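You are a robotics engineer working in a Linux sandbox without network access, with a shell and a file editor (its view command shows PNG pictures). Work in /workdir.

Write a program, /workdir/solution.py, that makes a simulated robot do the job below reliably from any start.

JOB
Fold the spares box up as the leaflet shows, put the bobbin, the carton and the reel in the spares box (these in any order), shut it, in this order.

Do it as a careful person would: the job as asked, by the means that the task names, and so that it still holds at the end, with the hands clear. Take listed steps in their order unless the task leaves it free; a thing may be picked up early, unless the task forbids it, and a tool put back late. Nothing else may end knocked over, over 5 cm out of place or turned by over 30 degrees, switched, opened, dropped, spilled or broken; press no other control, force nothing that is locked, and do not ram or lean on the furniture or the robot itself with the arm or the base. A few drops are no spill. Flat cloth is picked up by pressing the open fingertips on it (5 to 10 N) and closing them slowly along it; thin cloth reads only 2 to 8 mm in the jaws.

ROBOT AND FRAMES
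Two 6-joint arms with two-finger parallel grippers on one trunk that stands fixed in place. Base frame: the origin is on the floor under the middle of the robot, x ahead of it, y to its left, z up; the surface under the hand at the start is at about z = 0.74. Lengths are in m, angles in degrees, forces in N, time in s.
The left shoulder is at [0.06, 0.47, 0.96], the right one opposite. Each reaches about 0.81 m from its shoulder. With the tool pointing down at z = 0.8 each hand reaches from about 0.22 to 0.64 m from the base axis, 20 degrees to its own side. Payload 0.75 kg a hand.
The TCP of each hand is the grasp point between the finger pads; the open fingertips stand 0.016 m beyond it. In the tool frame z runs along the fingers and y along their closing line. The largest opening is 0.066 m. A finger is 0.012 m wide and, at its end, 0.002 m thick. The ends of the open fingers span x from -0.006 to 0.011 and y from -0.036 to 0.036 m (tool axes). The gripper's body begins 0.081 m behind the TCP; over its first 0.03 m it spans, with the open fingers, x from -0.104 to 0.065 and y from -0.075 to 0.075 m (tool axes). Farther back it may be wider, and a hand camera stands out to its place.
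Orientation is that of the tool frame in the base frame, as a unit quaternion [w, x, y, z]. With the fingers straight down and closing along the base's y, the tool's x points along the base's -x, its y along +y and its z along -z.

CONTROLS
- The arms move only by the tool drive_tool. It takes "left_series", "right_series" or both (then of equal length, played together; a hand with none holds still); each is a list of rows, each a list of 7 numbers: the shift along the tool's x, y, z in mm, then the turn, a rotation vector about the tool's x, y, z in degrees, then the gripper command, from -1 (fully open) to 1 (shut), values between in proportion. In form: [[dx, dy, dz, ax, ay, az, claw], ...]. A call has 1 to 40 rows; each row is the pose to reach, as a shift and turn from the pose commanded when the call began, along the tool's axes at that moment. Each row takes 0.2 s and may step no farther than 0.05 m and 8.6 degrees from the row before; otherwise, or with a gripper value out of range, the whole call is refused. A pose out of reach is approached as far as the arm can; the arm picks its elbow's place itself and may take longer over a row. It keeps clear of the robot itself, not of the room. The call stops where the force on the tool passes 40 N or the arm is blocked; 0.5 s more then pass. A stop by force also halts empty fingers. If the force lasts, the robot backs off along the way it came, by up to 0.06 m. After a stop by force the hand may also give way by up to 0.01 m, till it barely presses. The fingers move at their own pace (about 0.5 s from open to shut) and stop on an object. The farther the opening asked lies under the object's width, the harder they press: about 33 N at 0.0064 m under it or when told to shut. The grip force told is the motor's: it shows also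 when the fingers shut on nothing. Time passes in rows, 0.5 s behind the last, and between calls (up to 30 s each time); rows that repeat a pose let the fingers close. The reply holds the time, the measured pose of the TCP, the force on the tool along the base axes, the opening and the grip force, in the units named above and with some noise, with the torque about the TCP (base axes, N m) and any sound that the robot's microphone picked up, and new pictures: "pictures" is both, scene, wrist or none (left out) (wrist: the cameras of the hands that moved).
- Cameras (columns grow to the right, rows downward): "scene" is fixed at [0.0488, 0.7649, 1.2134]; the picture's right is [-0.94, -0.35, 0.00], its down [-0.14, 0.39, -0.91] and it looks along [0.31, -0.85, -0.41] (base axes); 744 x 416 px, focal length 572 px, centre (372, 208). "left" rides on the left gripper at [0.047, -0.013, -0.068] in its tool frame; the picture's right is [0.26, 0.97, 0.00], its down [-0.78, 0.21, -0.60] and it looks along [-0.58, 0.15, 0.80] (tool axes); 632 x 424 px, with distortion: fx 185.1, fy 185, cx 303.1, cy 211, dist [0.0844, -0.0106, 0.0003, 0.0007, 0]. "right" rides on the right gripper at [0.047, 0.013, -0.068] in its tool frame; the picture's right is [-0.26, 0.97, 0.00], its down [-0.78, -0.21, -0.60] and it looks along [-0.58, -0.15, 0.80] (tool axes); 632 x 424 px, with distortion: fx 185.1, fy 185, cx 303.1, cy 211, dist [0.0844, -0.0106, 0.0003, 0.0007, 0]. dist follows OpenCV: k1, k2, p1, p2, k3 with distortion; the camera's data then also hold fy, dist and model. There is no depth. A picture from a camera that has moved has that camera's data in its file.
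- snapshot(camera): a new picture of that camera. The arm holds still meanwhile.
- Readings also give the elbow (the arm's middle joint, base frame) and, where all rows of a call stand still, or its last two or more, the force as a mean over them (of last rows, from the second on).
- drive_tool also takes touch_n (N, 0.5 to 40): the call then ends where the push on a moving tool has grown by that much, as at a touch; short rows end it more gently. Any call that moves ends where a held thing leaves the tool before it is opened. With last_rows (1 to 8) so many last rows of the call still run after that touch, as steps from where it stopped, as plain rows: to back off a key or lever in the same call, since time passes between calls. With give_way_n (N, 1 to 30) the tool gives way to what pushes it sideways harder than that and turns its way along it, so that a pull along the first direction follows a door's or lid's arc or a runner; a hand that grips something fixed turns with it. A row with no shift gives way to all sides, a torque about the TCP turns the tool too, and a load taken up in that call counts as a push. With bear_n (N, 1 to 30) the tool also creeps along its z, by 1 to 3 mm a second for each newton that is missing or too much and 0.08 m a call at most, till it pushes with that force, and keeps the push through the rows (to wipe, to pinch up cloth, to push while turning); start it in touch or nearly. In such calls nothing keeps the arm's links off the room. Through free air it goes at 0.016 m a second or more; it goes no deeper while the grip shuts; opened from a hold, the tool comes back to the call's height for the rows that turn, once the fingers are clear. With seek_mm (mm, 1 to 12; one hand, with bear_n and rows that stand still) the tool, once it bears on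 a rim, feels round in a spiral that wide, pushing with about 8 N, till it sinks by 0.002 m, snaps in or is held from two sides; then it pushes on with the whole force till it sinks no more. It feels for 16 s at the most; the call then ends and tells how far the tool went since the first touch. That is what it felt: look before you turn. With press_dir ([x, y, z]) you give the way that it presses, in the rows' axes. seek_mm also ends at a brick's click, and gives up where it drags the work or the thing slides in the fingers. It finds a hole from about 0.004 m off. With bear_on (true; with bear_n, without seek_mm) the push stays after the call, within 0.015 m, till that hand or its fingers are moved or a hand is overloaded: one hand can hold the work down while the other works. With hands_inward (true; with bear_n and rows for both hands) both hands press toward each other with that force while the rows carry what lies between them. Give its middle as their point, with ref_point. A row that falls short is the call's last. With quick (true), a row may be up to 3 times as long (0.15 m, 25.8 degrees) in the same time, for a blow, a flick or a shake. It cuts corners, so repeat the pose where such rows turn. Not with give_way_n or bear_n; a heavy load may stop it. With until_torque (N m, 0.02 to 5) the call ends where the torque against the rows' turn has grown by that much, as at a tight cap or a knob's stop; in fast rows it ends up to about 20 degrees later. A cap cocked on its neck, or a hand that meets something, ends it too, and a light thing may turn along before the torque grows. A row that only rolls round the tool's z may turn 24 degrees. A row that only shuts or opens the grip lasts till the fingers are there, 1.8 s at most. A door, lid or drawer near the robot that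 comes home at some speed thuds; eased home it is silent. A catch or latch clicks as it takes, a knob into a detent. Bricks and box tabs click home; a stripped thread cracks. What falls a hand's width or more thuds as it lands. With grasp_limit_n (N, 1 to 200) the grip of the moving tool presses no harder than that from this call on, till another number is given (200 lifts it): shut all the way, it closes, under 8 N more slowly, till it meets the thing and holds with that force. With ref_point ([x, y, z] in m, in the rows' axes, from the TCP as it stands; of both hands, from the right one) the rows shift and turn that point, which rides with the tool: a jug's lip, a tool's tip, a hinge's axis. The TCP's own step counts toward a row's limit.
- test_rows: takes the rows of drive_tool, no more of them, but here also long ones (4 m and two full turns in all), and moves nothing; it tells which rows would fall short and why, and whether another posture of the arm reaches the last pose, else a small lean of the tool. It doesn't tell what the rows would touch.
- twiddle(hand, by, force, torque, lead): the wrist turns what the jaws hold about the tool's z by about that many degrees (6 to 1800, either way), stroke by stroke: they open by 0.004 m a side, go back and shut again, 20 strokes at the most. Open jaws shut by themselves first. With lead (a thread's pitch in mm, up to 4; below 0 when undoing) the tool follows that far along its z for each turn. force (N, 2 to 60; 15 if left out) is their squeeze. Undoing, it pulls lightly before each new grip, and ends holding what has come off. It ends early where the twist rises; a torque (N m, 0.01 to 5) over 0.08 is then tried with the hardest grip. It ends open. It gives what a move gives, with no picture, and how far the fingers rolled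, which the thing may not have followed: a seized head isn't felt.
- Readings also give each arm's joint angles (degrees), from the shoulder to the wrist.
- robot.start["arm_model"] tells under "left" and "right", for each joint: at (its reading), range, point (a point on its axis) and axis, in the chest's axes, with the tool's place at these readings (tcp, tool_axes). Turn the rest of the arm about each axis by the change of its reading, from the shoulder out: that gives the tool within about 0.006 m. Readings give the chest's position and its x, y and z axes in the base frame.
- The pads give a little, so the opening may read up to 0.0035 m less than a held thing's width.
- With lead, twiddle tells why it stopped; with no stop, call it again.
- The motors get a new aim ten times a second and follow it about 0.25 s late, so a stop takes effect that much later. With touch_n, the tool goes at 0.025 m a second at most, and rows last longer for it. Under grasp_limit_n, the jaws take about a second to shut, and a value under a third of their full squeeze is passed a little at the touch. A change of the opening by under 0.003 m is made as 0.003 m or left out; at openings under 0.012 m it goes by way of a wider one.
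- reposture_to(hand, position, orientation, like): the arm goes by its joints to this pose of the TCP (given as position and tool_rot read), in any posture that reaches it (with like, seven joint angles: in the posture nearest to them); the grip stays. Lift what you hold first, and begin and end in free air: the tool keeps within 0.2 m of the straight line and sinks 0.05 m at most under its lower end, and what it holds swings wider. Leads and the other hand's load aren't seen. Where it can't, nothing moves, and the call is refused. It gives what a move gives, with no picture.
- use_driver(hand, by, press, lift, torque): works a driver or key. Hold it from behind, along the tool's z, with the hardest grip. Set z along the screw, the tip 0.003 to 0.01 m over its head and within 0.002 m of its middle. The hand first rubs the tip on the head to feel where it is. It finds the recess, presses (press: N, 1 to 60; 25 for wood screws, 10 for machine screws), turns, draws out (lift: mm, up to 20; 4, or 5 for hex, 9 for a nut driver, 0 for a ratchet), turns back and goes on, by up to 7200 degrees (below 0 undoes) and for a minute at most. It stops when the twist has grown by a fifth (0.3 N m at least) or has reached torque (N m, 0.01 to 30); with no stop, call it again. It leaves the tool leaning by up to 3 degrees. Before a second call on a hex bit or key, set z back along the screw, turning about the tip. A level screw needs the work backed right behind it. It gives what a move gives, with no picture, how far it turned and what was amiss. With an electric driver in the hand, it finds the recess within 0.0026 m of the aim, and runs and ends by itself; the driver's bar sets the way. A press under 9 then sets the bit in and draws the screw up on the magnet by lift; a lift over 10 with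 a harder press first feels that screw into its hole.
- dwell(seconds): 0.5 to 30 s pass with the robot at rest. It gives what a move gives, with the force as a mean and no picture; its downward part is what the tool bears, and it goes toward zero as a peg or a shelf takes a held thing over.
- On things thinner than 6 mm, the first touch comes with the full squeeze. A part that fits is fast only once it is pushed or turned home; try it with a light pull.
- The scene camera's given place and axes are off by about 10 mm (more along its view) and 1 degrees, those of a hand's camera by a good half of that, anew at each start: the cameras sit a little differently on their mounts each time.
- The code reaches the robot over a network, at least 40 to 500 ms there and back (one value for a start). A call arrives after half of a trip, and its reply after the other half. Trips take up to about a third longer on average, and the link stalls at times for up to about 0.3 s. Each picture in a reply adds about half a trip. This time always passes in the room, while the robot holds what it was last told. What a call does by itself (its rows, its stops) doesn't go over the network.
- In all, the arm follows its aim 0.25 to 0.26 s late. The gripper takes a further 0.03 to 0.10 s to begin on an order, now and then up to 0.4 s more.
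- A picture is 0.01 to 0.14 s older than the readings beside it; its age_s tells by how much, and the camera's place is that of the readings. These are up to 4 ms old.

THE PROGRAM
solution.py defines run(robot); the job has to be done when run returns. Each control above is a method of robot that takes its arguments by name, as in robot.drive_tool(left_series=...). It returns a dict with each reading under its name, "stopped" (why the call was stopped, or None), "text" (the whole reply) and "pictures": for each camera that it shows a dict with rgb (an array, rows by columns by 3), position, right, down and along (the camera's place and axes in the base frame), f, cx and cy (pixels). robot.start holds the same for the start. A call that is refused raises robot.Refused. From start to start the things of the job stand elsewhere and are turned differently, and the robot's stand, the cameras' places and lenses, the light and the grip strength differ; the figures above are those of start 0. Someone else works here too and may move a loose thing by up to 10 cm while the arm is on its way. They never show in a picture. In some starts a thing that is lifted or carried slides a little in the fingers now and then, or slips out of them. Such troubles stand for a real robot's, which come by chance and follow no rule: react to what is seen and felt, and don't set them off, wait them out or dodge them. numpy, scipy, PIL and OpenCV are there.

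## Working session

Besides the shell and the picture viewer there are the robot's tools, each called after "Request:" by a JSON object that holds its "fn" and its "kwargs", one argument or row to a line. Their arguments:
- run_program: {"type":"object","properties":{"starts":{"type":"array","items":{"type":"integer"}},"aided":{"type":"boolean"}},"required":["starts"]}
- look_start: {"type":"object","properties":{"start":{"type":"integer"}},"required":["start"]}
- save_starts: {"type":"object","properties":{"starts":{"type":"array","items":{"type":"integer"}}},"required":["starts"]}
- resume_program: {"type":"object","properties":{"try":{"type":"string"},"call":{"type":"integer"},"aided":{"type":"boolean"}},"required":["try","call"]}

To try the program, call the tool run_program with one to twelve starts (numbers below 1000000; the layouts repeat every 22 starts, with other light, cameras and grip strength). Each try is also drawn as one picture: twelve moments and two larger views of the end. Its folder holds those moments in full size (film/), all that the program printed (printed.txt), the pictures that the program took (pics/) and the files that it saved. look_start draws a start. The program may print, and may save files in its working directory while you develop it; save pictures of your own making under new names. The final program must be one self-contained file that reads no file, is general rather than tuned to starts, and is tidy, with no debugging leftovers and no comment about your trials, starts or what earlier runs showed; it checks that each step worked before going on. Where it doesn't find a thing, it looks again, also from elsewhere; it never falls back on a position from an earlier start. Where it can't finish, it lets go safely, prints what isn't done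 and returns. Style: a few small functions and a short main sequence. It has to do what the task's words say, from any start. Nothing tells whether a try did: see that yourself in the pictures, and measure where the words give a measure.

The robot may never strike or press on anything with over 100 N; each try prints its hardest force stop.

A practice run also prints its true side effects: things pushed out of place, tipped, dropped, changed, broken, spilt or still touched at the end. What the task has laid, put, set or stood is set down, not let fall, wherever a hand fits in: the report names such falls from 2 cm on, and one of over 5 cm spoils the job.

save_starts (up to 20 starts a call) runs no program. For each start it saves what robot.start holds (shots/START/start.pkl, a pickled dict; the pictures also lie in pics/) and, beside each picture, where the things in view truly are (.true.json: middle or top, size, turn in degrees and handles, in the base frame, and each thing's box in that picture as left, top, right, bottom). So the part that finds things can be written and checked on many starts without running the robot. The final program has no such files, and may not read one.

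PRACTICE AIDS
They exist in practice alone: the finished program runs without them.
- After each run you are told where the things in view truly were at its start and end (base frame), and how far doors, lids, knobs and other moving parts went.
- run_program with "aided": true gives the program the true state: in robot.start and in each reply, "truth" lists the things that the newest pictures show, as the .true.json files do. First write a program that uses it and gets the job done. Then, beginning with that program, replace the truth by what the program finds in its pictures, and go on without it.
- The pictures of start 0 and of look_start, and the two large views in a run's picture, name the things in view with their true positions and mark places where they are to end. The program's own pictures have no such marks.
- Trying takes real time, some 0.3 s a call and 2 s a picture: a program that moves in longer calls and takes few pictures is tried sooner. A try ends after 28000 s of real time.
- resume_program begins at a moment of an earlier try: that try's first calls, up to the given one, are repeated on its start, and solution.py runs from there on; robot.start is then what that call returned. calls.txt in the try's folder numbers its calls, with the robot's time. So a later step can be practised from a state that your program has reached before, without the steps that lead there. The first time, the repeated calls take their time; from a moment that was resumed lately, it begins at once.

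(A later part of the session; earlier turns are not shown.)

```bash
cd /workdir && for f in src/d_view.py src/d_z_things.py; do echo "#### $f"; cat $f; done
```

```text
#### src/d_view.py
CORNERS = np.array([[8.7, 33, 14.2], [8.7, -33, 14.2]])
CELL = 4.0
MAP = np.stack(np.meshgrid(np.arange(60, 840, CELL), np.arange(-460, 460, CELL), [BENCH], indexing="ij"), -1)[:, :, 0]


class View:
    """A hand camera's picture without its distortion, and where it was taken from."""

    def __init__(self, picture, arm):
        self.arm, self.joints = arm, arm.joints
        p, R, _ = arm.forward(arm.joints)
        axes = turn(turn_of(np.column_stack([picture["right"], picture["down"], picture["along"]])))
        self.seat = R.T @ (np.array(picture["position"]) * 1000 - p), R.T @ axes
        self.place, self.axes = self.stand(*arm.errors)
        self.focal = np.array([picture["f"], picture.get("fy", picture["f"])])
        self.centre = np.array([picture["cx"], picture["cy"]])
        K = np.array([[self.focal[0], 0, self.centre[0]], [0, self.focal[1], self.centre[1]], [0, 0, 1]])
        lens = np.array(picture.get("dist", np.zeros(5)), float)
        rgb = cv2.undistort(np.ascontiguousarray(picture["rgb"]), K, lens).astype(np.float32)
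        self.inside = cv2.erode(np.uint8(rgb.max(2) > 0), np.ones((7, 7)), borderValue=0) > 0
        self.log = np.log(cv2.GaussianBlur(rgb, (0, 0), 0.8) + 8)

    def stand(self, offsets, footing, mount):
        """The camera's true place and axes, if the arm is off by this much."""
        p, R = self.arm.true(self.joints + offsets, footing)
        return p + R @ (self.seat[0] + mount[:3]), R @ turn(mount[3:]) @ self.seat[1]

    def balance(self, bench):
        """Sorts the pixels by their colour relative to the bench's."""
        self.colour = self.log - np.float32(bench)
        self.tint = self.colour @ np.float32([2, -1, -1])
        self.ground = (self.inside & (self.colour.mean(2) > -0.75) & (self.tint < 0.175)).astype(np.float32)
        self.card = (self.inside & (self.tint >= 0.175)).astype(np.float32)
        return self

    def local(self, points):
        return (points - self.place) @ self.axes

    def pixels(self, points):
        local = self.local(points)
        return self.centre + self.focal * local[..., :2] / np.maximum(local[..., 2:], 1e-3)

    def sample(self, image, pixels):
        return cv2.remap(image, np.float32(pixels).clip(-99, 999), None, cv2.INTER_LINEAR)

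    def plan(self, image, height=0):
        """An image of this view as a map of the bench."""
        return self.sample(image, self.pixels(MAP + Z * height))

    def bench_colour(self):
        """The colour of the bright pixels in front of the robot that are less brown than the card."""
        near = (np.abs(MAP[..., 0] - 400) < 170) & (np.abs(MAP[..., 1]) < 260)
        colours = self.plan(self.log)[near & (self.plan(np.float32(self.inside)) > 0.99)]
        light = colours.mean(1)
        colours = colours[light > np.percentile(light, 95) - 0.4]
        tint = colours @ [2, -1, -1]
        return np.median(colours[np.abs(tint - np.percentile(tint, 25)) < 0.12], axis=0)

    def hull(self, points):
        """Those points of a convex body that make its outline."""
        local = self.local(points)
        points = points[np.abs(local[:, :2]).max(1) < 3 * local[:, 2]]
        if len(points) < 3:
            return points[:0]
        return points[cv2.convexHull(np.float32(self.pixels(points)), returnPoints=False)[:, 0]]

    def cover(self, hulls):
        mask = np.zeros(self.inside.shape, np.uint8)
        for hull in hulls:
            if len(hull):
                cv2.fillConvexPoly(mask, np.int32(np.round(self.pixels(hull) * 16)), 1, shift=4)
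        return mask

    def agreement(self, box):
        """Card less ground within the box's outline, in pixels."""
        mask = self.cover(self.hull(points) for points in box.solids().values())
        return (cv2.mean(self.card, mask)[0] - cv2.mean(self.ground, mask)[0]) * cv2.countNonZero(mask)

    def edges(self, box, reach):
        """Along the box's outline: how far off the card's edge is seen, and how a step would move the outline."""
        hulls = {name: self.hull(points) for name, points in box.solids().items()}
        names, points, normals = [], [], []
        for name, hull in hulls.items():
            corners = self.pixels(hull)
            sides = np.roll(corners, -1, 0) - corners
            ends = np.cumsum(np.linalg.norm(sides, axis=1))
            if len(hull) > 2:
                at = np.interp(np.arange(2, ends[-1], 4), np.r_[0, ends], np.arange(len(ends) + 1))
                index = at.astype(int)
                points.append(hull[index] + (np.roll(hull, -1, 0) - hull)[index] * (at % 1)[:, None])
                normals.append(sides[index, ::-1] * [1, -1] / np.linalg.norm(sides[index], axis=1)[:, None])
                names += [name] * len(at)
        if not names:
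            return np.zeros(0), np.zeros((0, 6 + len(HINGES)))
        names, points, normals = np.array(names), np.vstack(points), np.vstack(normals)
        along = np.arange(-reach - 3, reach + 4)
        lines = self.pixels(points)[:, None] + along[:, None] * normals[:, None]
        cover = self.sample(self.cover(hulls.values()), lines)
        free = ~cover[:, (along >= 2) & (along <= 5)].any(1)
        card, ground, tint = (self.sample(image, lines) for image in (self.card, self.ground, self.tint))
        found = (card[:, :-6] > 0.5) & (ground[:, 5:-1] > 0.5) & (ground[:, 6:] > 0.5)
        drop = tint[:, 2:-4] - tint[:, 4:-2]
        best = (found * drop * np.exp(-(along[3:-3] / reach) ** 2)).argmax(1).clip(1, 2 * reach - 1)
        before, peak, after = (drop[np.arange(len(best)), best + k] for k in (-1, 0, 1))
        keep = free & found[np.arange(len(best)), best] & (peak > 0.06) & (peak >= np.maximum(before, after))
        misses = best - reach + 0.5 * (before - after) / np.minimum(before - 2 * peak + after, -1e-6)
        names, points, normals = names[keep], points[keep], normals[keep] * self.focal
        local = self.local(points)
        pull = np.c_[normals, -(normals * local[:, :2]).sum(1) / local[:, 2]] / local[:, 2:] @ self.axes.T
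        slopes, frames = np.zeros((len(points), 6 + len(HINGES))), box.frames()
        for name in set(names):
            own = names == name
            slopes[own] = np.einsum("ijk,ik->ij", box.motions(name, points[own], frames), pull[own])
        return misses[keep], slopes


def fit(views, box, doubt, reaches=(20, 14, 9, 6, 4, 3, 3)):
    """Moves the box, by about as much as is in doubt, until its outline lies on the card's edges.

    Gives the box, the number of edge points that agree, and how well they fix each number of a step.
    """
    total, prior = np.zeros(len(doubt)), np.diag(1 / np.maximum(doubt, 1e-3) ** 2)
    for reach in reaches:
        misses, slopes = map(np.concatenate, zip(*(view.edges(box, reach) for view in views)))
        step, scale = np.zeros(len(doubt)), max(1.0, reach / 4)
        for width in (3 * scale, 2 * scale, scale, scale):
            weights = 0.1 / scale ** 2 / (1 + ((misses - slopes @ step) / width) ** 2)
            known = slopes.T @ (slopes * weights[:, None])
            step = np.linalg.solve(known + prior, slopes.T @ (weights * misses) - prior @ total)
        box, total = box.changed(step), total + step
    return box, int((np.abs(misses - slopes @ step) < 1.5).sum()), known


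def peak(scores):
    """The best place on a map of the bench, and its score."""
    index = np.unravel_index(scores.argmax(), scores.shape)
    return MAP[index], scores[index]


def search(views, box, yaws):
    """Where on the bench, turned by one of these angles, the box covers the most card."""
    card = sum(view.plan(view.card - view.ground) for view in views)
    found = []
    for yaw in yaws:
        shape = np.zeros((161, 161), np.float32)
        for points in Box.lying(0, 0, yaw, box.angles).solids().values():
            cv2.fillConvexPoly(shape, cv2.convexHull(np.int32(points[:, 1::-1] / CELL + 80.5)), 1)
        place, score = peak(cv2.filter2D(card, -1, shape, borderType=cv2.BORDER_CONSTANT))
        found.append((score, *place[:2], yaw))
    return Box.lying(*max(found)[1:], box.angles)


def fingertips(views):
    """The directions in which one camera sees the near corners of its open fingertips."""
    view = views[0]
    rows, columns = np.nonzero(np.exp(np.max([each.colour.mean(2) for each in views], axis=0)) < 0.62)
    dark = (np.c_[columns, rows] - view.centre) / view.focal
    seen = []
    for corner in CORNERS:
        near, beyond = (bearing(point, *view.seat) for point in (corner, corner + [1, -np.sign(corner[1]), 0]))
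        close = dark[np.linalg.norm(dark - near, axis=1) < 0.2]
        height = close @ unit(beyond - near)
        seen.append(close[height > height.max() - 1 / view.focal[0]].mean(0))
    return np.array(seen)


def bearing(points, place, axes):
    local = (points - place) @ axes
    return local[..., :2] / local[..., 2:]


def calibrate(views, box):
    """Finds the errors of both arms and the blank's place from views of the flat blank.

    Gives the blank, and whether the views agree on it.
    """
    own = {view.arm: [each for each in views if each.arm is view.arm] for view in views}
    tips = {arm: fingertips(own[arm]) for arm in own}
    spread = np.repeat([2.5, 2.0, 0.4, 5.0, 0.6], [6, 3, 3, 3, 3])
    numbers = np.r_[box.place[:2], box.yaw, np.zeros(36)]

    def misses(numbers):
        box, errors = Box.lying(*numbers[:3]), dict(zip(own, numbers[3:].reshape(2, 3, 6)))
        out = []
        for view, seen, weight in sights:
            place, axes = view.stand(*errors[view.arm])
            D = view.axes @ axes.T
            out.append(weight @ np.r_[view.place + D @ (box.place - place) - seen.place, turn_of(D @ box.axes @ seen.axes.T)])
        for arm in own:
            (place, axes), mount = own[arm][0].seat, errors[arm][2]
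            out += [(bearing(CORNERS, place + mount[:3], turn(mount[3:]) @ axes) - tips[arm]).ravel() / 0.004,
                    errors[arm].ravel() / spread]
        return np.concatenate(out)

    for reaches in ((36, 30, 24, 18, 12, 8, 5, 3), (16, 10, 6, 4, 3), (6, 4, 3, 3)):
        sights = []
        for view in views:
            seen, count, known = fit([view], box, np.r_[20, 20, 20, 4, 4, 4, np.zeros(len(HINGES))], reaches)
            if count > 40:
                scatter = np.linalg.inv(3 * known[:6, :6] + 1e-4 * np.eye(6)) + np.diag(np.repeat([0.3, 0.08], 3) ** 2)
                sights.append((view, seen, np.linalg.cholesky(np.linalg.inv(scatter)).T))
        solution = least_squares(misses, numbers, x_scale="jac", loss="soft_l1", f_scale=3, max_nfev=10)
        numbers, box = solution.x, Box.lying(*solution.x[:3])
        for arm, errors in zip(own, numbers[3:].reshape(2, 3, 6)):
            arm.correct(errors)
        for view in views:
            view.place, view.axes = view.stand(*view.arm.errors)
    agree = [view for (view, _, _), miss in zip(sights, solution.fun[:6 * len(sights)].reshape(-1, 6)) if np.abs(miss).max() < 4]
    return box, all(sum(view in agree for view in own[arm]) >= 4 for arm in own)
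#### src/d_z_things.py
SIZES = {"carton": (52, 30, 17), "bobbin": (36, 28, 18), "reel": (36, 36, 18)}


class Block:
    """A cuboid, for keeping clear of things."""

    def __init__(self, place, axes, low, high):
        self.place, self.axes, self.low, self.high = np.array(place, float), axes, np.array(low, float), np.array(high, float)

    def distance(self, points):
        local = (points - self.place) @ self.axes
        beyond = np.maximum(self.low - local, local - self.high)
        return np.linalg.norm(np.maximum(beyond, 0), axis=-1) + np.minimum(beyond.max(-1), 0)


def item_points(name, shrink=0):
    """Points round an item's sides, with the origin under its middle."""
    length, width, height = SIZES[name]
    around = np.arange(0, 360, 15)
    ring = np.c_[cos(around), sin(around)]
    if name != "reel":
        ring /= np.abs(ring).max(1)[:, None]
    ring *= length / 2 - shrink, width / 2 - shrink
    return np.vstack([np.c_[ring, np.full(len(ring), z)] for z in (height - shrink, height / 2, 2 * shrink)])


def item_colour(view, name):
    """The pixels that have an item's colour: green, copper or blue."""
    red, green, blue = np.moveaxis(view.colour, 2, 0)
    own = {"carton": (green - red > 0.17) & (green - blue > -0.06), "bobbin": view.tint > 0.8,
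           "reel": (blue - red > 0.5) & (blue - green > 0.4)}[name]
    return np.float32(own & view.inside & (view.colour.max(2) > -1.3))


def find_item(views, name):
    """Where an item lies (place and axes), or None. It is a small patch of its colour that stands alone."""
    masks = [item_colour(view, name) for view in views]
    plains = [(view.ground + view.card) * (1 - mask) for view, mask in zip(views, masks)]
    votes, others = (sum(view.plan(image, 12) for view, image in zip(views, images)) for images in (masks, plains))
    share = votes / (votes + others + 0.2)
    middle, inner, outer = (cv2.boxFilter(share, -1, (n, n), normalize=False) for n in (5, 19, 27))
    place, score = peak(middle / 25 - (outer - inner) / 90)
    if score < 0.25:
        return None
    points, yaw = item_points(name, 2), 0
    for reach, swing in ((14, 82), (4, 10)):
        shifts = np.linspace(-reach, reach, 9)
        places = place + np.array([(x, y, 0) for x in shifts for y in shifts])
        yaws = yaw + np.linspace(-swing, swing, 13)
        cloud = (places[:, None, None] + np.einsum("aij,pj->api", turn(yaws[:, None] * Z), points)).reshape(-1, len(points), 3)
        scores = sum(view.sample(cv2.GaussianBlur(mask - plain, (0, 0), 1.5), view.pixels(cloud)).mean(1)
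                     for view, mask, plain in zip(views, masks, plains))
        place, yaw = places[scores.argmax() // len(yaws)], yaws[scores.argmax() % len(yaws)]
    return place, turn(Z * yaw)


def find_leaflet(views):
    """How far ahead the leaflet's foot stands: where the bench turns paper white."""
    white = sum(view.plan(view.ground * (view.tint < -0.08)) for view in views)
    seen = sum(view.plan(view.ground + view.card) for view in views)
    rows = (white > seen / 2)[:, np.abs(MAP[0, :, 1]) < 120].mean(1) > 0.5
    return MAP[rows & (MAP[:, 0, 0] > 500), 0, 0].min(initial=MAP[-1, 0, 0])
```

```bash
cd /workdir && for f in src/e_rig.py dev/d.py dev/f1.py dev/ops.py; do echo "#### $f"; cat $f; done
```

```text
#### src/e_rig.py
def lean(side, inward, ahead=0, camera=-X):
    """Tool axes with the fingers leaning toward the box's middle and ahead, and the camera on the given side."""
    z = turn(Y * -ahead) @ [0, -side * sin(inward), -cos(inward)]
    x = unit(camera - z * (camera @ z))
    return np.column_stack([x, np.cross(z, x), z])


class Rig:
    """The robot's two arms and cameras, and what is known of the box."""

    def __init__(self, robot):
        self.robot = robot
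        self.arms = {side: Arm(side, robot.start) for side in NAME}
        self.box = Box.lying(330, 0, 0)
        self.bench = {}
        self.heard = ""

    def at(self, tip, R, gap, finger=0, force=(0, 0, 0)):
        """A waypoint for a fingertip (finger 1 or -1) or the point between both, given in the box's frame."""
        R = self.box.axes @ R
        return self.box.place + self.box.axes @ tip - R @ [0, finger * gap / 2, 16], R, gap, self.box.axes @ force

    def note(self, reply):
        self.heard += " ".join(re.findall("heard.*", reply["text"]))
        for arm in self.arms.values():
            arm.read(reply)

    def move(self, paths, pace=25, hold=0, swing=False):
        """Takes one hand or both through waypoints, at so many mm a row."""
        plans = {side: self.arms[side].plan(path, pace, swing) for side, path in paths.items()}
        count = max(map(len, plans.values())) + hold
        plans = {side: plan + plan[-1:] * (count - len(plan)) for side, plan in plans.items()}
        done = 0
        while done < count:
            reply = self.robot.drive_tool(**{NAME[side] + "_series": self.arms[side].rows(plan[done:done + 40])
                                             for side, plan in plans.items()})
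            self.note(reply)
            why = reply["stopped"]
            if why and "held thing" in why:
                for arm in self.arms.values():
                    arm.command = arm.told
                done += int(re.search(r"row (\d+)", why).group(1))
            elif why or "out of reach" in reply["text"]:
                for arm in self.arms.values():
                    arm.resync()
                raise Trouble(why or "a pose is out of reach")
            else:
                done += 40

    def wait(self, seconds):
        self.note(self.robot.dwell(seconds=seconds))

    def fly(self, goals, height=70, hold=0):
        """Lifts the fingertips to this height, then swings the arms to their goals."""
        lifts = {}
        for side in goals:
            arm = self.arms[side]
            p, R = arm.aimed()
            rise = BENCH + height - p[2] - 16 * R[2, 2] + abs(R[2, 1]) * arm.gap / 2
            if rise > 3:
                lifts[side] = [(p + Z * rise, R, arm.gap, np.zeros(3))]
        if lifts:
            self.move(lifts, pace=30)
        self.move({side: [goal] for side, goal in goals.items()}, swing=True, hold=hold)

    def views(self, sides=NAME):
        views = [View(self.robot.snapshot(camera=NAME[side])["pictures"][NAME[side]], self.arms[side]) for side in sides]
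        for side, view in zip(sides, views):
            if side not in self.bench:
                self.bench[side] = view.bench_colour()
            view.balance(self.bench[side])
        return views


def survey(rig):
    """Looks at the flat blank from all round, to find it and to calibrate the arms. Gives the views."""
    def look_from(u, v, z, inward, ahead, toward):
        rig.fly({s: rig.at((u, s * v, z), lean(s, inward, ahead, toward * [1, s, 1]), WIDE) for s in NAME}, hold=1)
        return rig.views()

    for _ in range(3):
        rig.box = Box.lying(330, 0, 0)
        views = look_from(30, 140, 200, 10, 0, -X)
        box = search(views, rig.box, range(-60, 61, 5))
        rig.box = Box.lying(np.clip(box.place[0], 300, 340), np.clip(box.place[1], -40, 40), 0)
        for pose in ((20, 105, 150, 35, -12, -X), (70, 120, 150, 15, 28, -X), (50, 130, 95, 38, -10, Y),
                     (-10, 150, 160, 0, 10, Y), (10, 110, 160, 20, -15, X)):
            views += look_from(*pose)
        rig.box, agree = calibrate(views, box)
        if agree:
            return views
    raise Trouble("the flat box was not found")
#### dev/d.py
# ---- development wrappers (never part of the final program)
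import pickle, sys, time, copy
MOCK=False; RESUME=None
np.set_printoptions(precision=1, suppress=True, linewidth=170)
def truth(r): return {t['name'].replace('spares box ','').replace('lid wing','wing').replace('lid flap','flap'):t for t in r.get('truth',[])}
def t_angles(r): return {k:t['now'] for k,t in truth(r).items() if 'now' in t}
def short(k): return ''.join(w[0] for w in k.split()).upper() if k not in('lid','flap') else k
def t_box(r):
    T=truth(r); a=[];b=[]
    for k,p in (('left side',(0,76.3)),('right side',(0,-76.3)),('front wall',(-66.4,0)),('back wall',(66.6,0))):
        if k in T: a.append(p); b.append(T[k]['pivot'][:2])
    if len(a)<2: return None
    a=np.array(a); b=np.array(b)*1000; A=a-a.mean(0); Bb=b-b.mean(0)
    yaw=np.degrees(np.arctan2((A[:,0]*Bb[:,1]-A[:,1]*Bb[:,0]).sum(),(A*Bb).sum())); B=turn(Z*yaw)
    return Box.lying(*(b.mean(0)-B[:2,:2]@a.mean(0)),yaw,t_angles(r))
class Spy:
    def __init__(s,robot): s.robot=robot; s.start=robot.start; s.Refused=robot.Refused; s.n=0; s.r=robot.start; s.shots=[]; s.an={}; s.rig=None
    def call(s,f,**k):
        r=getattr(s.robot,f)(**k); s.n+=1
        if f!='snapshot': s.r=r; s.k=k
        elif not MOCK:
            h=LEFT if k['camera']=='left' else RIGHT
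            s.shots.append(dict(n=s.n,side=h,pic={a:b for a,b in r['pictures'][k['camera']].items() if a!='rgb'},joints=s.rig.arms[h].joints,gap=s.rig.arms[h].gap,truth=r.get('truth',[])+s.r.get('truth',[]),tag=where(),box=s.rig.box.__dict__.copy(),cal=s.rig.arms[h].errors,bench=s.rig.bench.get(h)))
            pickle.dump(s.shots,open('shots.pkl','wb'))
        return r
    def drive_tool(s,**k): return s.call('drive_tool',**k)
    def dwell(s,**k): return s.call('dwell',**k)
    def snapshot(s,**k): return s.call('snapshot',**k)
def where():
    f=sys._getframe(1); out=[]
    while f:
        n=f.f_code.co_name
        if n=='run': break
        if n not in('call','snapshot','views','note','_note','move','wait','<listcomp>','<lambda>','attempt','where','drive_tool'): out.append(n+(f':{f.f_lineno}' if not out or out[-1].startswith(('fly','look')) else ''))
        f=f.f_back
    return '<'.join(o.split(':')[0] if o.startswith('fly') else o for o in out[:2])
_old_note=Rig.note
def _note(g,r):
    _old_note(g,r); s=g.robot
    hands=[h for h in NAME if NAME[h]+'_series' in s.k]
    if MOCK:
        if s.robot.rep: print(s.n,where(),hands,s.robot.rep)
        return
    msg=f"{s.n} t{r['time_s']:.0f} {where()}"
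    for h in hands:
        a=g.arms[h]; msg+=f" {a.name[0]} e={(g.box.axes.T@(a.pose()[0]-a.aimed()[0])).round().astype(int)} F={(g.box.axes.T@a.felt).round().astype(int)} w={a.width:.0f}"
    b=t_box(r)
    if b and 'spares box' in truth(r):
        d=g.box.axes.T@(b.place-g.box.place); dy=b.yaw-g.box.yaw; tilt=truth(r)['spares box']['tilt']
        if np.abs(d).max()>1.4 or abs(dy)>.9 or tilt: msg+=f" box {d[:2].round().astype(int)} {dy:.0f}"+(f" tilt{tilt}" if tilt else '')
    an={short(k):round(v) for k,v in t_angles(r).items()}; an.update({k:tuple(int(round(c*1000)) for c in t['centre'])+(round(t['yaw']),t['tilt']) for k,t in truth(r).items() if k in('bobbin','carton','reel')})
    ch={k:v for k,v in an.items() if np.abs(np.subtract(v,s.an.get(k,0))).max()>(2 if np.ndim(v) else 1)}; s.an.update(ch)
    print(msg,' '.join(f'{k}={v}' for k,v in ch.items()),r['stopped'] or '')
    for l in r['text'].split('\n'):
        if l.strip() and not l.startswith(('time_s','left_','right_','chest','stopped','left joints','right joints','stops so')): print('   ',l[:200])
Rig.note=_note
_old_init=Rig.__init__
def _init(g,robot):
    s=Spy(robot); _old_init(g,s); s.rig=g
    if not MOCK: pickle.dump({k:v for k,v in robot.start.items() if k!='pictures'},open('start.pkl','wb'))
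Rig.__init__=_init
#### dev/f1.py
def run(robot):
    g=Rig(robot); t0=time.process_time()
    views=survey(g); b=t_box(g.robot.r)
    print('cpu',time.process_time()-t0,'box',g.box.place,round(g.box.yaw,2),'true',b and b.place,b and round(b.yaw,2))
    for a in g.arms.values(): print(a.name,a.offsets.round(2).tolist(),a.mount.round(2).tolist())
    if MOCK: return
    T={}
    for sh in g.robot.shots: T.update(truth(sh))
    g.box=Box.lying(0,0,0)
    for pair in (('bobbin','reel'),('carton',)):
        goals={}
        for n in pair:
            c=np.array(T[n]['centre'])*1000; s=RIGHT if n=='reel' else LEFT
            goals[s]=g.at((c[0],c[1],60),lean(s,0,15 if c[0]>480 else 0),WIDE)
        g.fly(goals,hold=1); g.views(list(goals))
#### dev/ops.py
def fly(g,goals,z=70,tag='fly'):
    """straight up to z, then a joint swing to the goals"""
    ups={}
    for s in goals:
        a=g.arms[s]; p,R,_=a.forward(a.aim); low=(p+16*R[:,2])[2]-abs(R[2,1])*a.gap/2
        if low<BENCH+z-3: ups[s]=[(p+Z*(BENCH+z-low),R,a.gap,np.zeros(3))]
    if ups: g.move(ups,tag='up',pace=30)
    g.move({s:[w] for s,w in goals.items()},swing=True,tag=tag)
def park(g,s): return g.at((20,s*150,80),lean(s,25),0)
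def hold(g,s,u=0,v=25,press=18,L=28,A=0,other=None):
    R=lean(s,L,A)
    fly(g,{s:g.at((u,s*v,70),R,0),**({-s:other} if other else {})})
    g.move({s:[g.at((u,s*v,10),R,0),g.at((u,s*v,3),R,0),g.at((u,s*v,3),R,0,force=(0,0,-press))]},hold=1,tag='hold')
def slide(g,o,yaw):
    W=lambda s,z,F=0:g.at((20,s*50,z),lean(s,30),0,force=(0,0,-F))
    fly(g,{s:W(s,40) for s in NAME})
    g.move({s:[W(s,8),W(s,3,12)] for s in NAME},hold=1,tag='press')
    o0,y0=g.o,turn_of(g.B)[2]; paths={s:[] for s in NAME}
    n=int(max(np.linalg.norm(o-o0)/9,abs(yaw-y0)/3))+1
    for k in np.linspace(0,1,n+1)[1:]:
        g.o,g.B=o0+(o-o0)*k,turn(Z*(y0+(yaw-y0)*k))
        for s in NAME: paths[s].append(W(s,3,12))
    g.move({s:p+[W(s,3,6),W(s,3,0),W(s,20)] for s,p in paths.items()},tag='slide')
def side(g,s,wait=15):
    W=lambda v,z,F=(0,0,0):g.at((0,s*v,z),lean(s,42),WIDE,s,F)
    hold(g,-s,other=W(129,70)); g.locate()
    f,press=12,6
    for _ in range(3):
        g.move({s:[W(129,8),W(129,1),W(129,1,(0,0,-press))]},tag='down')
        g.move({s:[W(121.5,1,(0,-s*4,-press)),W(121.5,1,(0,-s*f,-press/2))]},tag='in')
        g.move({s:[W(76.3+45*cos(a),1+45*sin(a),(0,-s*f*k,2)) for a,k in ((15,1),(30,.8),(45,.4))]},tag='flick')
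        if MOCK or angles(g.r)[NAME[s]+' side']>35: break
        g.move({s:[W(132,45)]},tag='back'); g.locate()
        if angles(g.r)[NAME[s]+' side']>5: break
    g.move({s:[W(129,20)]},tag='back')
    arc=lambda a,F=2:W(76.3+33*cos(a)+1.5*sin(a),1.5+33*sin(a)-1.5*cos(a),(0,-s*F*sin(a),F*cos(a)))
    g.move({s:[W(129,8),W(129,1,(0,0,-3)),W(112,1,(0,-s*2,-2))]+[arc(a) for a in range(15,136,15)]},tag='fold')
    g.wait(wait)
    g.move({s:[arc(a,0) for a in range(120,50,-15)]},tag='release')
def ear_pose(g,s,e,a,gap,z=25,shift=0,r=45):
    out=np.array([e*cos(a),-s*sin(a),0]); zz=-Z*cos(13)+out*sin(13); x=-out*cos(13)-Z*sin(13)
    return g.at(np.array([e*63.2,s*(76.3+shift),z])+r*out,np.column_stack([x,np.cross(zz,x),zz]),gap)
def ears(g,s,top=158,which=(1,-1)):
    if len(which)>1: hold(g,-s,160,60,L=35,A=10,other=ear_pose(g,s,1,0,54,70,6))
    for e in which:
        g.locate()
        W=lambda *a:ear_pose(g,s,e,*a)
        if e<0: fly(g,{s:W(0,54,70,6)})
        g.move({s:[W(0,54,25,6),W(0,0)]},hold=1,tag='grip')
        g.move({s:[W(a,0) for a in np.linspace(0,top,24)[1:]]},hold=5,tag='ear')
        g.move({s:[W(a,0) for a in np.linspace(top,100,9)[1:]]+[W(90,30),W(90,30,70)]},tag='ear off')
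def tilt(g,o,yaw):
    def W(s,gap,a=0,z=24,v=76.3):
        pivot=np.array([66.5*np.sign(a),0,1.5]); T=turn(Y*a)
        return g.at(pivot+T@(np.array([0,s*v,z])-pivot),T@lean(s,0,10),gap)
    fly(g,{s:park(g,s) for s in NAME}); g.locate()
    fly(g,{s:W(s,50,0,70,83) for s in NAME})
    g.move({s:[W(s,50,0,24,83),W(s,0)] for s in NAME},hold=1,tag='grip')
    for top in (-36,30):
        g.move({s:[W(s,0,a) for a in np.linspace(0,top,7)[1:]] for s in NAME},hold=1,tag='tilt')
        g.move({s:[W(s,0,a) for a in np.linspace(top,0,7)[1:]] for s in NAME},tag='level')
    g.o,g.B=o,turn(Z*yaw)
    g.move({s:[W(s,0)] for s in NAME},pace=10,hold=1,tag='carry')
    g.move({s:[W(s,36,0,24,80),W(s,36,0,70,82)] for s in NAME},tag='off')
def wall_pose(g,s,gap,a=0,z=24,v=76.3,F=(0,0,0),u=0,A=10):
    pivot=np.array([66.5*np.sign(a),0,1.5]); T=turn(Y*a)
    return g.at(pivot+T@(np.array([u,s*v,z])-pivot),T@lean(s,0,A),gap,force=F)
def raise_front(g,s):
    R=turn(Z*-s*10)@lean(s,53)
    W=lambda u,v,z,F=(0,0,0):g.at((u,s*v,z),R,WIDE,s,F)
    g.locate()
    fly(g,{s:W(-130,95,70)})
    g.move({s:[W(-130,92,8),W(-130,88,3),W(-130,64,4)]},tag='under')
    def arc(a,v=60): return W(-66.4-68*cos(a)-12*sin(a),v,2+68*sin(a)-12*cos(a)*sin(a))
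    g.move({s:[arc(a) for a in (15,30,45)]},tag='raise')
    g.move({s:[arc(a,55) for a in (60,75,86)]},tag='raise',hold=5)
    g.move({s:[arc(a,55) for a in (70,55,40)]+[W(-135,100,55),W(-100,130,80)]},tag='off')
def roll_front(g,s,v=38):
    def W(u,z,gap,tilt=20,F=(0,0,0)):
        R=lean(s,15,tilt,s*Y)
        return g.at((u,s*v,z),R,gap,int(np.sign(R[0,1])),F)
    g.locate()
    fly(g,{s:W(-120,120,0,12)},z=120)
    g.move({s:[W(-150,100,0,12),W(-150,54,0,12),W(-122,70,0),W(-100,80,20),W(-72,84,40)]},pace=12,tag='push')
    g.move({s:[W(-48,79,52),W(-36,66,56)]},pace=10,tag='push')
    g.move({s:[W(-29,52,56),W(-27,46,46,20,(0,0,-3))]},pace=8,tag='roll',hold=1)
    g.move({s:[W(-27,36,45,15,(0,0,-4)),W(-30,26,42,10,(0,0,-4))]},pace=8,tag='roll',hold=1)
    g.move({s:[W(-35,18,37,4,(0,0,-4)),W(-40,11,32,0,(0,0,-4))]},pace=8,tag='roll',hold=1)
    g.move({s:[W(-52,9,17,0),W(-63.4,9,0,0)]},pace=8,tag='pinch',hold=3)
    g.move({s:[W(-48,9,30,0),W(-48,70,30,0)]},tag='off')
def panel(g,s,hinge,n,R,G=46):
    hinge=np.array(hinge,float); n=np.array(n,float); f=int(np.sign(R[:,1]@n))
    return lambda d,z,Fn=0,Fz=0,gap=G:g.at(hinge+n*d+Z*z,R,gap,f,n*Fn+Z*Fz)
def flick(g,s,W,r,name,press=6):
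    for f in (12,14,10,13,12):
        g.move({s:[W(r+8,9),W(r+8,0),W(r+8,0,0,-press)]},tag='down')
        g.move({s:[W(r,0,-4,-press),W(r,0,-f,-press/2)]},tag='in')
        g.move({s:[W(r*cos(a),r*sin(a)*.85,-f*k,2*k) for a,k in ((15,1.15),(30,1),(45,.6))]},tag='flick')
        g.move({s:[W(r+10,r*.8)]},tag='back',pictures='wrist'); g.locate()
        if MOCK or angles(g.r).get(name,0)>9: break
    else: raise Exception('no flick')
    g.move({s:[W(r+8,8),W(r+6,2),W(r-2,2,-4)]+[W(r*cos(a),r*sin(a)*.78,-5*k,2*k) for a,k in ((20,1),(35,1),(50,1),(65,.8))]+[W(r*.2,r*.7,-3)]},tag='lift')
def flatten(g,s,W,r,wait):
    q=r*.72
    g.move({s:[W(q*cos(a)+2*sin(a),1.5+q*sin(a)-2*cos(a),-3*sin(a),3*cos(a),gap) for a,gap in ((80,46),(90,44),(110,40),(130,32),(150,28),(165,26))]},tag='over')
    g.move({s:[W(-q,6,0,-6,26),W(-q,6,0,-10,26)]},tag='flat',hold=1)
    g.wait(wait)
    g.move({s:[W(-q,6,0,0,26)]+[W(q*cos(a)+2*sin(a),1.5+q*sin(a)-2*cos(a),0,0,gap) for a,gap in ((150,28),(130,32),(110,40),(85,46))]+[W(6,70,0,0,46)]},tag='release')
def flap(g,s):
    W=panel(g,s,(235,s*22,0),X,lean(s,35,-7,s*Y))
    hold(g,-s,155,-18,L=36,A=18,other=W(45,70)); g.locate()
    flick(g,s,W,36.7,'lid flap'); flatten(g,s,W,36.7,15)
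def wing(g,s,u=182):
    W=panel(g,s,(u,s*72,0),s*Y,lean(s,40,6),66)
    hold(g,-s,u,14,L=24,A=10,other=W(45,70)); g.locate()
    flick(g,s,W,37,NAME[s]+' lid wing'); flatten(g,s,panel(g,s,(u,s*72,0),s*Y,lean(s,34,10)),37,3)
def grab_wall(g,s):
    def W(gap,a=0,z=25,v=76.3,F=(0,0,0)):
        pivot=np.array([66.5,0,1.5]); T=turn(Y*a)
        return g.at(pivot+T@(np.array([-15,s*v,z])-pivot),T@lean(s,0,10,X),gap,force=F)
    return W
def hook(g,s,a,b=0,gap=WIDE,F=(0,0,0),back=0):
    R=lean(s,33,0 if not b else -5,s*Y)
    if b: tip=np.array([66.6-106*sin(b)+2*cos(b),s*12,47+106*cos(b)+2*sin(b)])
    else: tip=np.array([66.6+170*cos(a)-1,s*12,1.5+170*sin(a)-19])
    return g.at(tip+X*back,R,gap,int(np.sign(R[0,1])),F)
def raise_lid(g,s,o):
    W=grab_wall(g,-s)
    fly(g,{s:park(g,s)}); fly(g,{-s:park(g,-s)},z=90); g.locate(); fly(g,{-s:W(44,0,80)})
    g.move({-s:[W(44),W(0)]},hold=1,tag='grip')
    g.move({-s:[W(0,a) for a in np.linspace(0,50,9)[1:]]},hold=2,tag='tilt')
    g.move({-s:[W(0,a) for a in np.linspace(50,0,9)[1:]]+[W(0,F=(0,0,-5))]},tag='level'); g.locate()
    p,R,gap,F=hook(g,s,17,back=14)
    fly(g,{s:(p+Z*90,R,gap,F)})
    g.move({s:[hook(g,s,17,back=14)]+[hook(g,s,a) for a in range(17,50,8)]},pace=15,tag='hook')
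    g.move({s:[hook(g,s,a) for a in range(58,91,8)]+[hook(g,s,90,back=-4)]},pace=15,tag='hook')
    g.wait(10)
    p,R,gap,F=hook(g,s,42,back=8)
    g.move({s:[hook(g,s,a) for a in range(82,41,-8)]+[(p,R,gap,F),(p+Z*80,R,gap,F)]},tag='unhook')
    fly(g,{s:park(g,s)})
    g.o,g.B=o,np.eye(3)
    g.move({-s:[W(0)]},pace=12,hold=1,tag='carry')
    g.move({-s:[W(30),W(30,z=80)]},tag='off'); g.locate()
    fly(g,{-s:park(g,-s)})
def shut(g,s):
    R=lean(-s,22,12)
    p,Rh,gap,F=hook(g,s,42,back=10)
    fly(g,{-s:g.at((-64,-s*45,80),R,0),s:(p+Z*80,Rh,gap,F)})
    g.move({-s:[g.at((-64,-s*45,52),R,0),g.at((-64,-s*45,48),R,0,force=(0,0,-14))]},hold=1,tag='pin')
    g.move({s:[hook(g,s,42,back=10)]+[hook(g,s,a) for a in range(42,91,8)]},pace=15,tag='hook')
    for bs in ((10,20,30,40),(50,60),(66,72),(78,84)):
        g.move({s:[hook(g,s,90,b,WIDE if b<45 else 30) for b in bs]},pace=10,tag='shut',pictures='both')
    g.move({s:[hook(g,s,90,90,30),hook(g,s,90,90,30,(0,0,-12))]},pace=10,tag='press',hold=4,pictures='both')
    p,R,gap,F=hook(g,s,90,90,30)
    g.move({s:[(p+Z*k,R,gap,F) for k in (0,10,20,90)]},pace=10,tag='off',pictures='both')
    g.wait(5)
    fly(g,{s:park(g,s) for s in NAME})
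```

```bash
cd /workdir && ls dev runs | head -120; for f in dev/e10.py dev/e16.py dev/e18.py; do echo "#### $f"; cat $f; done
```

```text
dev:
arm2.py
base.py
cam4.pkl
cams.pkl
d.py
e1.py
e10.py
e11.py
e12.py
e13.py
e14.py
e15.py
e16.py
e17.py
e18.py
e2.py
e3.py
e4.py
e5.py
e6.py
e7.py
e8.py
e9.py
f1.py
fing.py
fit0.py
fit1.py
fit2.py
fit3.py
fits.pkl
geo.py
h.py
kin.py
m2.py
mock.py
ops.py
q5.py
rect.py
t1.py
t10.py
t2.py
t3.py
t4.py
t5.py
t6.py
t7.py
t8.py
t9.py
tops.py
v0.py

runs:
003_start12
004_start2
005_start20
006_start20
007_start20
008_start20
009_start20
010_start20
011_start20
012_start20
013_start20
014_start20
015_start20
016_start20
017_start20
018_start20
019_start20
020_start20
021_start20
022_start20
023_start20
024_start20
025_start20
026_start20
027_start20
028_start20
029_start20
030_start20
031_start20
032_start20
033_start20
034_start20
035_start20
036_start20
037_start20
038_start10
038_start12
038_start14
038_start4
#### dev/e10.py
RESUME='020_start20'
def run(robot):
    g=Rig(robot)
    W=lambda *a,**k:wall_pose(g,*a,**k)
    if MOCK: fly(g,{s:W(s,0) for s in NAME})
    g.o,g.B=np.array([365,g.o[1],BENCH]),np.eye(3)
    g.move({s:[W(s,0)] for s in NAME},pace=10,hold=1,tag='carry')
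    top=-52
    g.move({s:[W(s,0,a) for a in np.linspace(0,top,10)[1:]] for s in NAME},hold=1,tag='tilt')
    g.move({s:[W(s,0,a) for a in np.linspace(top,0,10)[1:]]+[W(s,0,z=22)] for s in NAME},tag='level')
    s=RIGHT
    g.move({s:[W(s,36,0,24,80),W(s,36,0,70,82)]},tag='off')
    g.move({-s:[W(-s,30),W(-s,30,u=35,A=0,z=25),W(-s,0,u=35,A=0,z=25),W(-s,0,u=35,A=0,z=25,F=(0,0,-5))]},hold=1,tag='regrip')
    raise_front(g,s); g.snap('right'); g.snap('left')
    roll_front(g,s); g.snap('right'); g.snap('left')
#### dev/e16.py
RESUME='024_start20'
def reear(g,s):
    W=lambda a,z=25:g.at((63.2+40*cos(a)+11*sin(a),s*(76.3-40*sin(a)+11*cos(a)),z),lean(s,12),0)
    hold(g,-s,-14,35,L=24,A=0,other=W(55,80)); g.locate()
    g.move({s:[W(55)]+[W(a) for a in range(70,166,15)]},pace=12,tag='ear',hold=10)
    g.move({s:[W(a) for a in range(150,85,-20)]+[W(85,80)]},tag='off')
def tilt_back(g,o):
    W=lambda s,gap,a=0,**k:wall_pose(g,s,gap,a,u=38,A=30,**k)
    fly(g,{s:W(s,36,z=75) for s in NAME}); g.locate()
    g.move({s:[W(s,36),W(s,0)] for s in NAME},hold=1,tag='grip')
    g.o,g.B=np.array([268,g.o[1],BENCH]),np.eye(3)
    g.move({s:[W(s,0)] for s in NAME},pace=10,tag='carry')
    g.move({s:[W(s,0,a) for a in np.linspace(0,66,11)[1:]] for s in NAME},hold=1,tag='tilt',pictures='scene')
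    g.wait(10)
    g.move({s:[W(s,0,a) for a in np.linspace(66,0,11)[1:]] for s in NAME},tag='level')
    g.o,g.B=o,np.eye(3)
    g.move({s:[W(s,0)] for s in NAME},pace=10,tag='carry')
    g.move({s:[W(s,30),W(s,30,z=75)] for s in NAME},tag='off',pictures='scene')
def sweep(g,s,a,b,off=0,F=(0,0,0)):
    t=a+b; L=np.interp(t,(90,150),(45,32)); d=np.interp(t,(90,150),(6,32))
    p=np.array([66.6+45.4*cos(a)+d*cos(t),0,1.5+45.4*sin(a)+d*sin(t)]); n=np.array([sin(t),0,-cos(t)])
    reach=np.interp(t,(30,90,125,150,180),(18,14,7,5,2.5))
    return g.at(p+n*(reach+off)+Y*s*np.interp(t,(90,150),(58,35)),lean(s,L,0),0,force=F)
def flap(g,s,top=125):
    W=panel(g,s,(235,s*22,0),X,lean(s,35,-7,s*Y))
    hold(g,-s,155,-18,L=36,A=18,other=W(45,70)); g.locate()
    flick(g,s,W,36.7,'lid flap'); q=26
    arc=lambda a,F:W(q*cos(a)+2*sin(a),1.5+q*sin(a)-2*cos(a),-F*sin(a),F*cos(a),46)
    g.move({s:[arc(a,3) for a in (80,95,110,top)]},tag='over',hold=3)
    g.move({s:[arc(a,0) for a in (105,85,65)]+[W(30,30),W(30,70)]},tag='release')
def front(g,s,u,v,z,F=0): return g.at((u,s*v,z),lean(s,10,28),0,force=(0,0,-F))
def pin_and_sweep(g,s):
    fly(g,{s:park(g,s)})
    fly(g,{-s:front(g,-s,-63,45,80)}); g.locate()
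    g.move({-s:[front(g,-s,-63,45,54),front(g,-s,-63,45,50,14)]},hold=1,tag='pin')
    p,R,gap,F=sweep(g,s,30,0,8)
    fly(g,{s:(p+s*Y*40+Z*45,R,gap,F)})
    g.move({s:[(p+s*Y*30+Z*5,R,gap,F),(p,R,gap,F)]},tag='under')
    for a in (45,60,75,90): g.move({s:[sweep(g,s,a,0)]},pace=10,tag='bw')
def run(robot):
    g=Rig(robot); s=RIGHT
    W=lambda *a,**k:wall_pose(g,*a,u=35,A=0,**k)
    if MOCK: fly(g,{-s:W(-s,0),s:park(g,s)})
    R=lean(s,20)
    fly(g,{s:g.at((-62,s*20,75),R,0)})
    g.move({s:[g.at((-62,s*20,52),R,0),g.at((-62,s*20,48),R,0,force=(0,0,-14))]},hold=2,tag='seat')
    fly(g,{s:park(g,s)})
    g.o,g.B=np.array([262,-10,BENCH]),np.eye(3)
    g.move({-s:[W(-s,0,z=25)]},pace=12,hold=1,tag='carry')
    g.move({-s:[W(-s,30),W(-s,30,z=70)]},tag='off'); g.locate()
    flap(g,s)
    for k in (RIGHT,LEFT): wing(g,k)
    fly(g,{h:park(g,h) for h in NAME})
    for k in NAME: reear(g,k); fly(g,{h:park(g,h) for h in NAME})
    tilt_back(g,np.array([358,-10,BENCH])); g.locate()
    pin_and_sweep(g,s)
    for b in (15,30,42,50): g.move({s:[sweep(g,s,90,b,F=(-3,0,0))]},pace=8,tag='lid',pictures='scene')
    g.move({-s:[front(g,-s,-63,45,50),front(g,-s,-66,45,58),front(g,-s,-95,10,66)]},tag='unpin',pictures='both'); g.locate()
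    g.move({s:[sweep(g,s,90,64,F=(-3,0,0))]},pace=6,tag='lid',pictures='both')
    for p in ((-75,10,63),(-65,10,58),(-56,10,54)): g.move({-s:[front(g,-s,*p)]},pace=6,tag='tuck',pictures='both')
    g.move({s:[sweep(g,s,90,72,F=(-3,0,-3))]},pace=4,tag='lid',pictures='both')
    g.move({s:[sweep(g,s,90,79,F=(-3,0,-6))],-s:[front(g,-s,-62,10,54)]},pace=4,tag='lid',pictures='both')
    g.move({-s:[front(g,-s,-75,10,58),front(g,-s,-75,10,85),front(g,-s,-40,10,85)]},tag='over',pictures='both')
    g.move({s:[sweep(g,s,90,90,F=(-3,0,-6))],-s:[front(g,-s,-40,10,52),front(g,-s,-40,10,50,10)]},pace=6,tag='press',hold=4,pictures='both')
    g.wait(5)
    g.move({s:[sweep(g,s,90,90),sweep(g,s,90,90,40)]},pace=10,tag='off',pictures='both')
    g.move({-s:[front(g,-s,-40,10,50),front(g,-s,-40,10,100)]},pace=10,tag='off',pictures='both')
    g.wait(10); g.snap('scene')
#### dev/e18.py
RESUME='035_start20'
UP=[(141,58,23,45,0),(131,58,43,45,-3),(115,58,61,44,-10),(95,55,73,42,-18),(74,50,78,40,-25),(66,47,79,38,-22),(57,45,77,36,-15),(47,45,71,33,-5)]
def sweep(g,s,u,v,z,L=32,A=0,F=(0,0,0)): return g.at((u,s*v,z),lean(s,L,A),0,force=F)
def front(g,s,u,z,A,F=0): return g.at((u,s*20,z),lean(s,8,A),0,force=(F/6,0,-F))
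def fgrip(g,s,gap,up=0,F=0):
    R=lean(s,30,0,s*Y); return g.at(np.array([-63.2,s*42,28])-R[:,2]*up,R,gap,force=(0,0,-F))
def run(robot):
    g=Rig(robot); s=RIGHT
    fly(g,{h:park(g,h) for h in NAME}); g.locate()
    fly(g,{-s:fgrip(g,-s,36,50),s:sweep(g,s,160,125,65,45)})
    g.move({-s:[fgrip(g,-s,36),fgrip(g,-s,0),fgrip(g,-s,0,0,4)],s:[sweep(g,s,165,100,14,45)]},hold=1,tag='grip')
    g.move({s:[sweep(g,s,165,58,12,45)]},pace=12,tag='under')
    for p in UP: g.move({s:[sweep(g,s,*p)]},pace=10,tag='bw')
    g.wait(10)
    g.move({s:[sweep(g,s,57,45,77,36,-15),sweep(g,s,80,47,76,38,-25),sweep(g,s,125,50,72,40,-25)]},pace=12,tag='back',pictures='both')
    g.move({-s:[fgrip(g,-s,0),fgrip(g,-s,26),fgrip(g,-s,26,50)]},tag='off',pictures='both'); g.locate()
    fly(g,{-s:front(g,-s,-62,85,35)}); g.locate()
    g.move({-s:[front(g,-s,-62,58,35),front(g,-s,-62,52,35,16)],s:[sweep(g,s,120,35,82,36,-25)]},hold=1,tag='pin')
    for p in ((97,35,82,36,-25),(72,35,84,36,-25),(50,35,84,34,-15),(39,35,77,32,-5)): g.move({s:[sweep(g,s,*p)]},pace=8,tag='lid',pictures='scene')
    g.move({s:[sweep(g,s,37,35,74.5)],-s:[front(g,-s,-61,51,22,16)]},pace=8,tag='tuck',pictures='both')
    g.move({s:[sweep(g,s,36,35,73)],-s:[front(g,-s,-61,50,10,16)]},pace=8,tag='tuck',pictures='both')
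    g.move({s:[sweep(g,s,32,35,67,F=(-2,0,-3))],-s:[front(g,-s,-61,50,13,16)]},pace=4,tag='lid',pictures='both')
    g.move({s:[sweep(g,s,30,35,62,F=(-2,0,-5))],-s:[front(g,-s,-61,51,22,16)]},pace=4,tag='lid',pictures='both')
    g.move({s:[sweep(g,s,28,35,57,F=(-2,0,-7))],-s:[front(g,-s,-62,52,32,16)]},pace=4,tag='lid',pictures='both')
    g.move({-s:[front(g,-s,-64,53,32),front(g,-s,-75,62,32),front(g,-s,-75,85,25),front(g,-s,-40,85,20)]},tag='over',pictures='both')
    g.move({s:[sweep(g,s,26,35,50,F=(-2,0,-6))],-s:[front(g,-s,-40,55,20),front(g,-s,-40,51,20,10)]},pace=6,tag='press',hold=4,pictures='both')
    g.wait(5)
    g.move({s:[sweep(g,s,26,35,50),sweep(g,s,26,35,90)]},pace=10,tag='off',pictures='both')
    g.move({-s:[front(g,-s,-40,51,20),front(g,-s,-40,110,20)]},pace=10,tag='off',pictures='both')
    g.wait(10); g.move({-s:[front(g,-s,-40,112,20)]},pictures='both')
```

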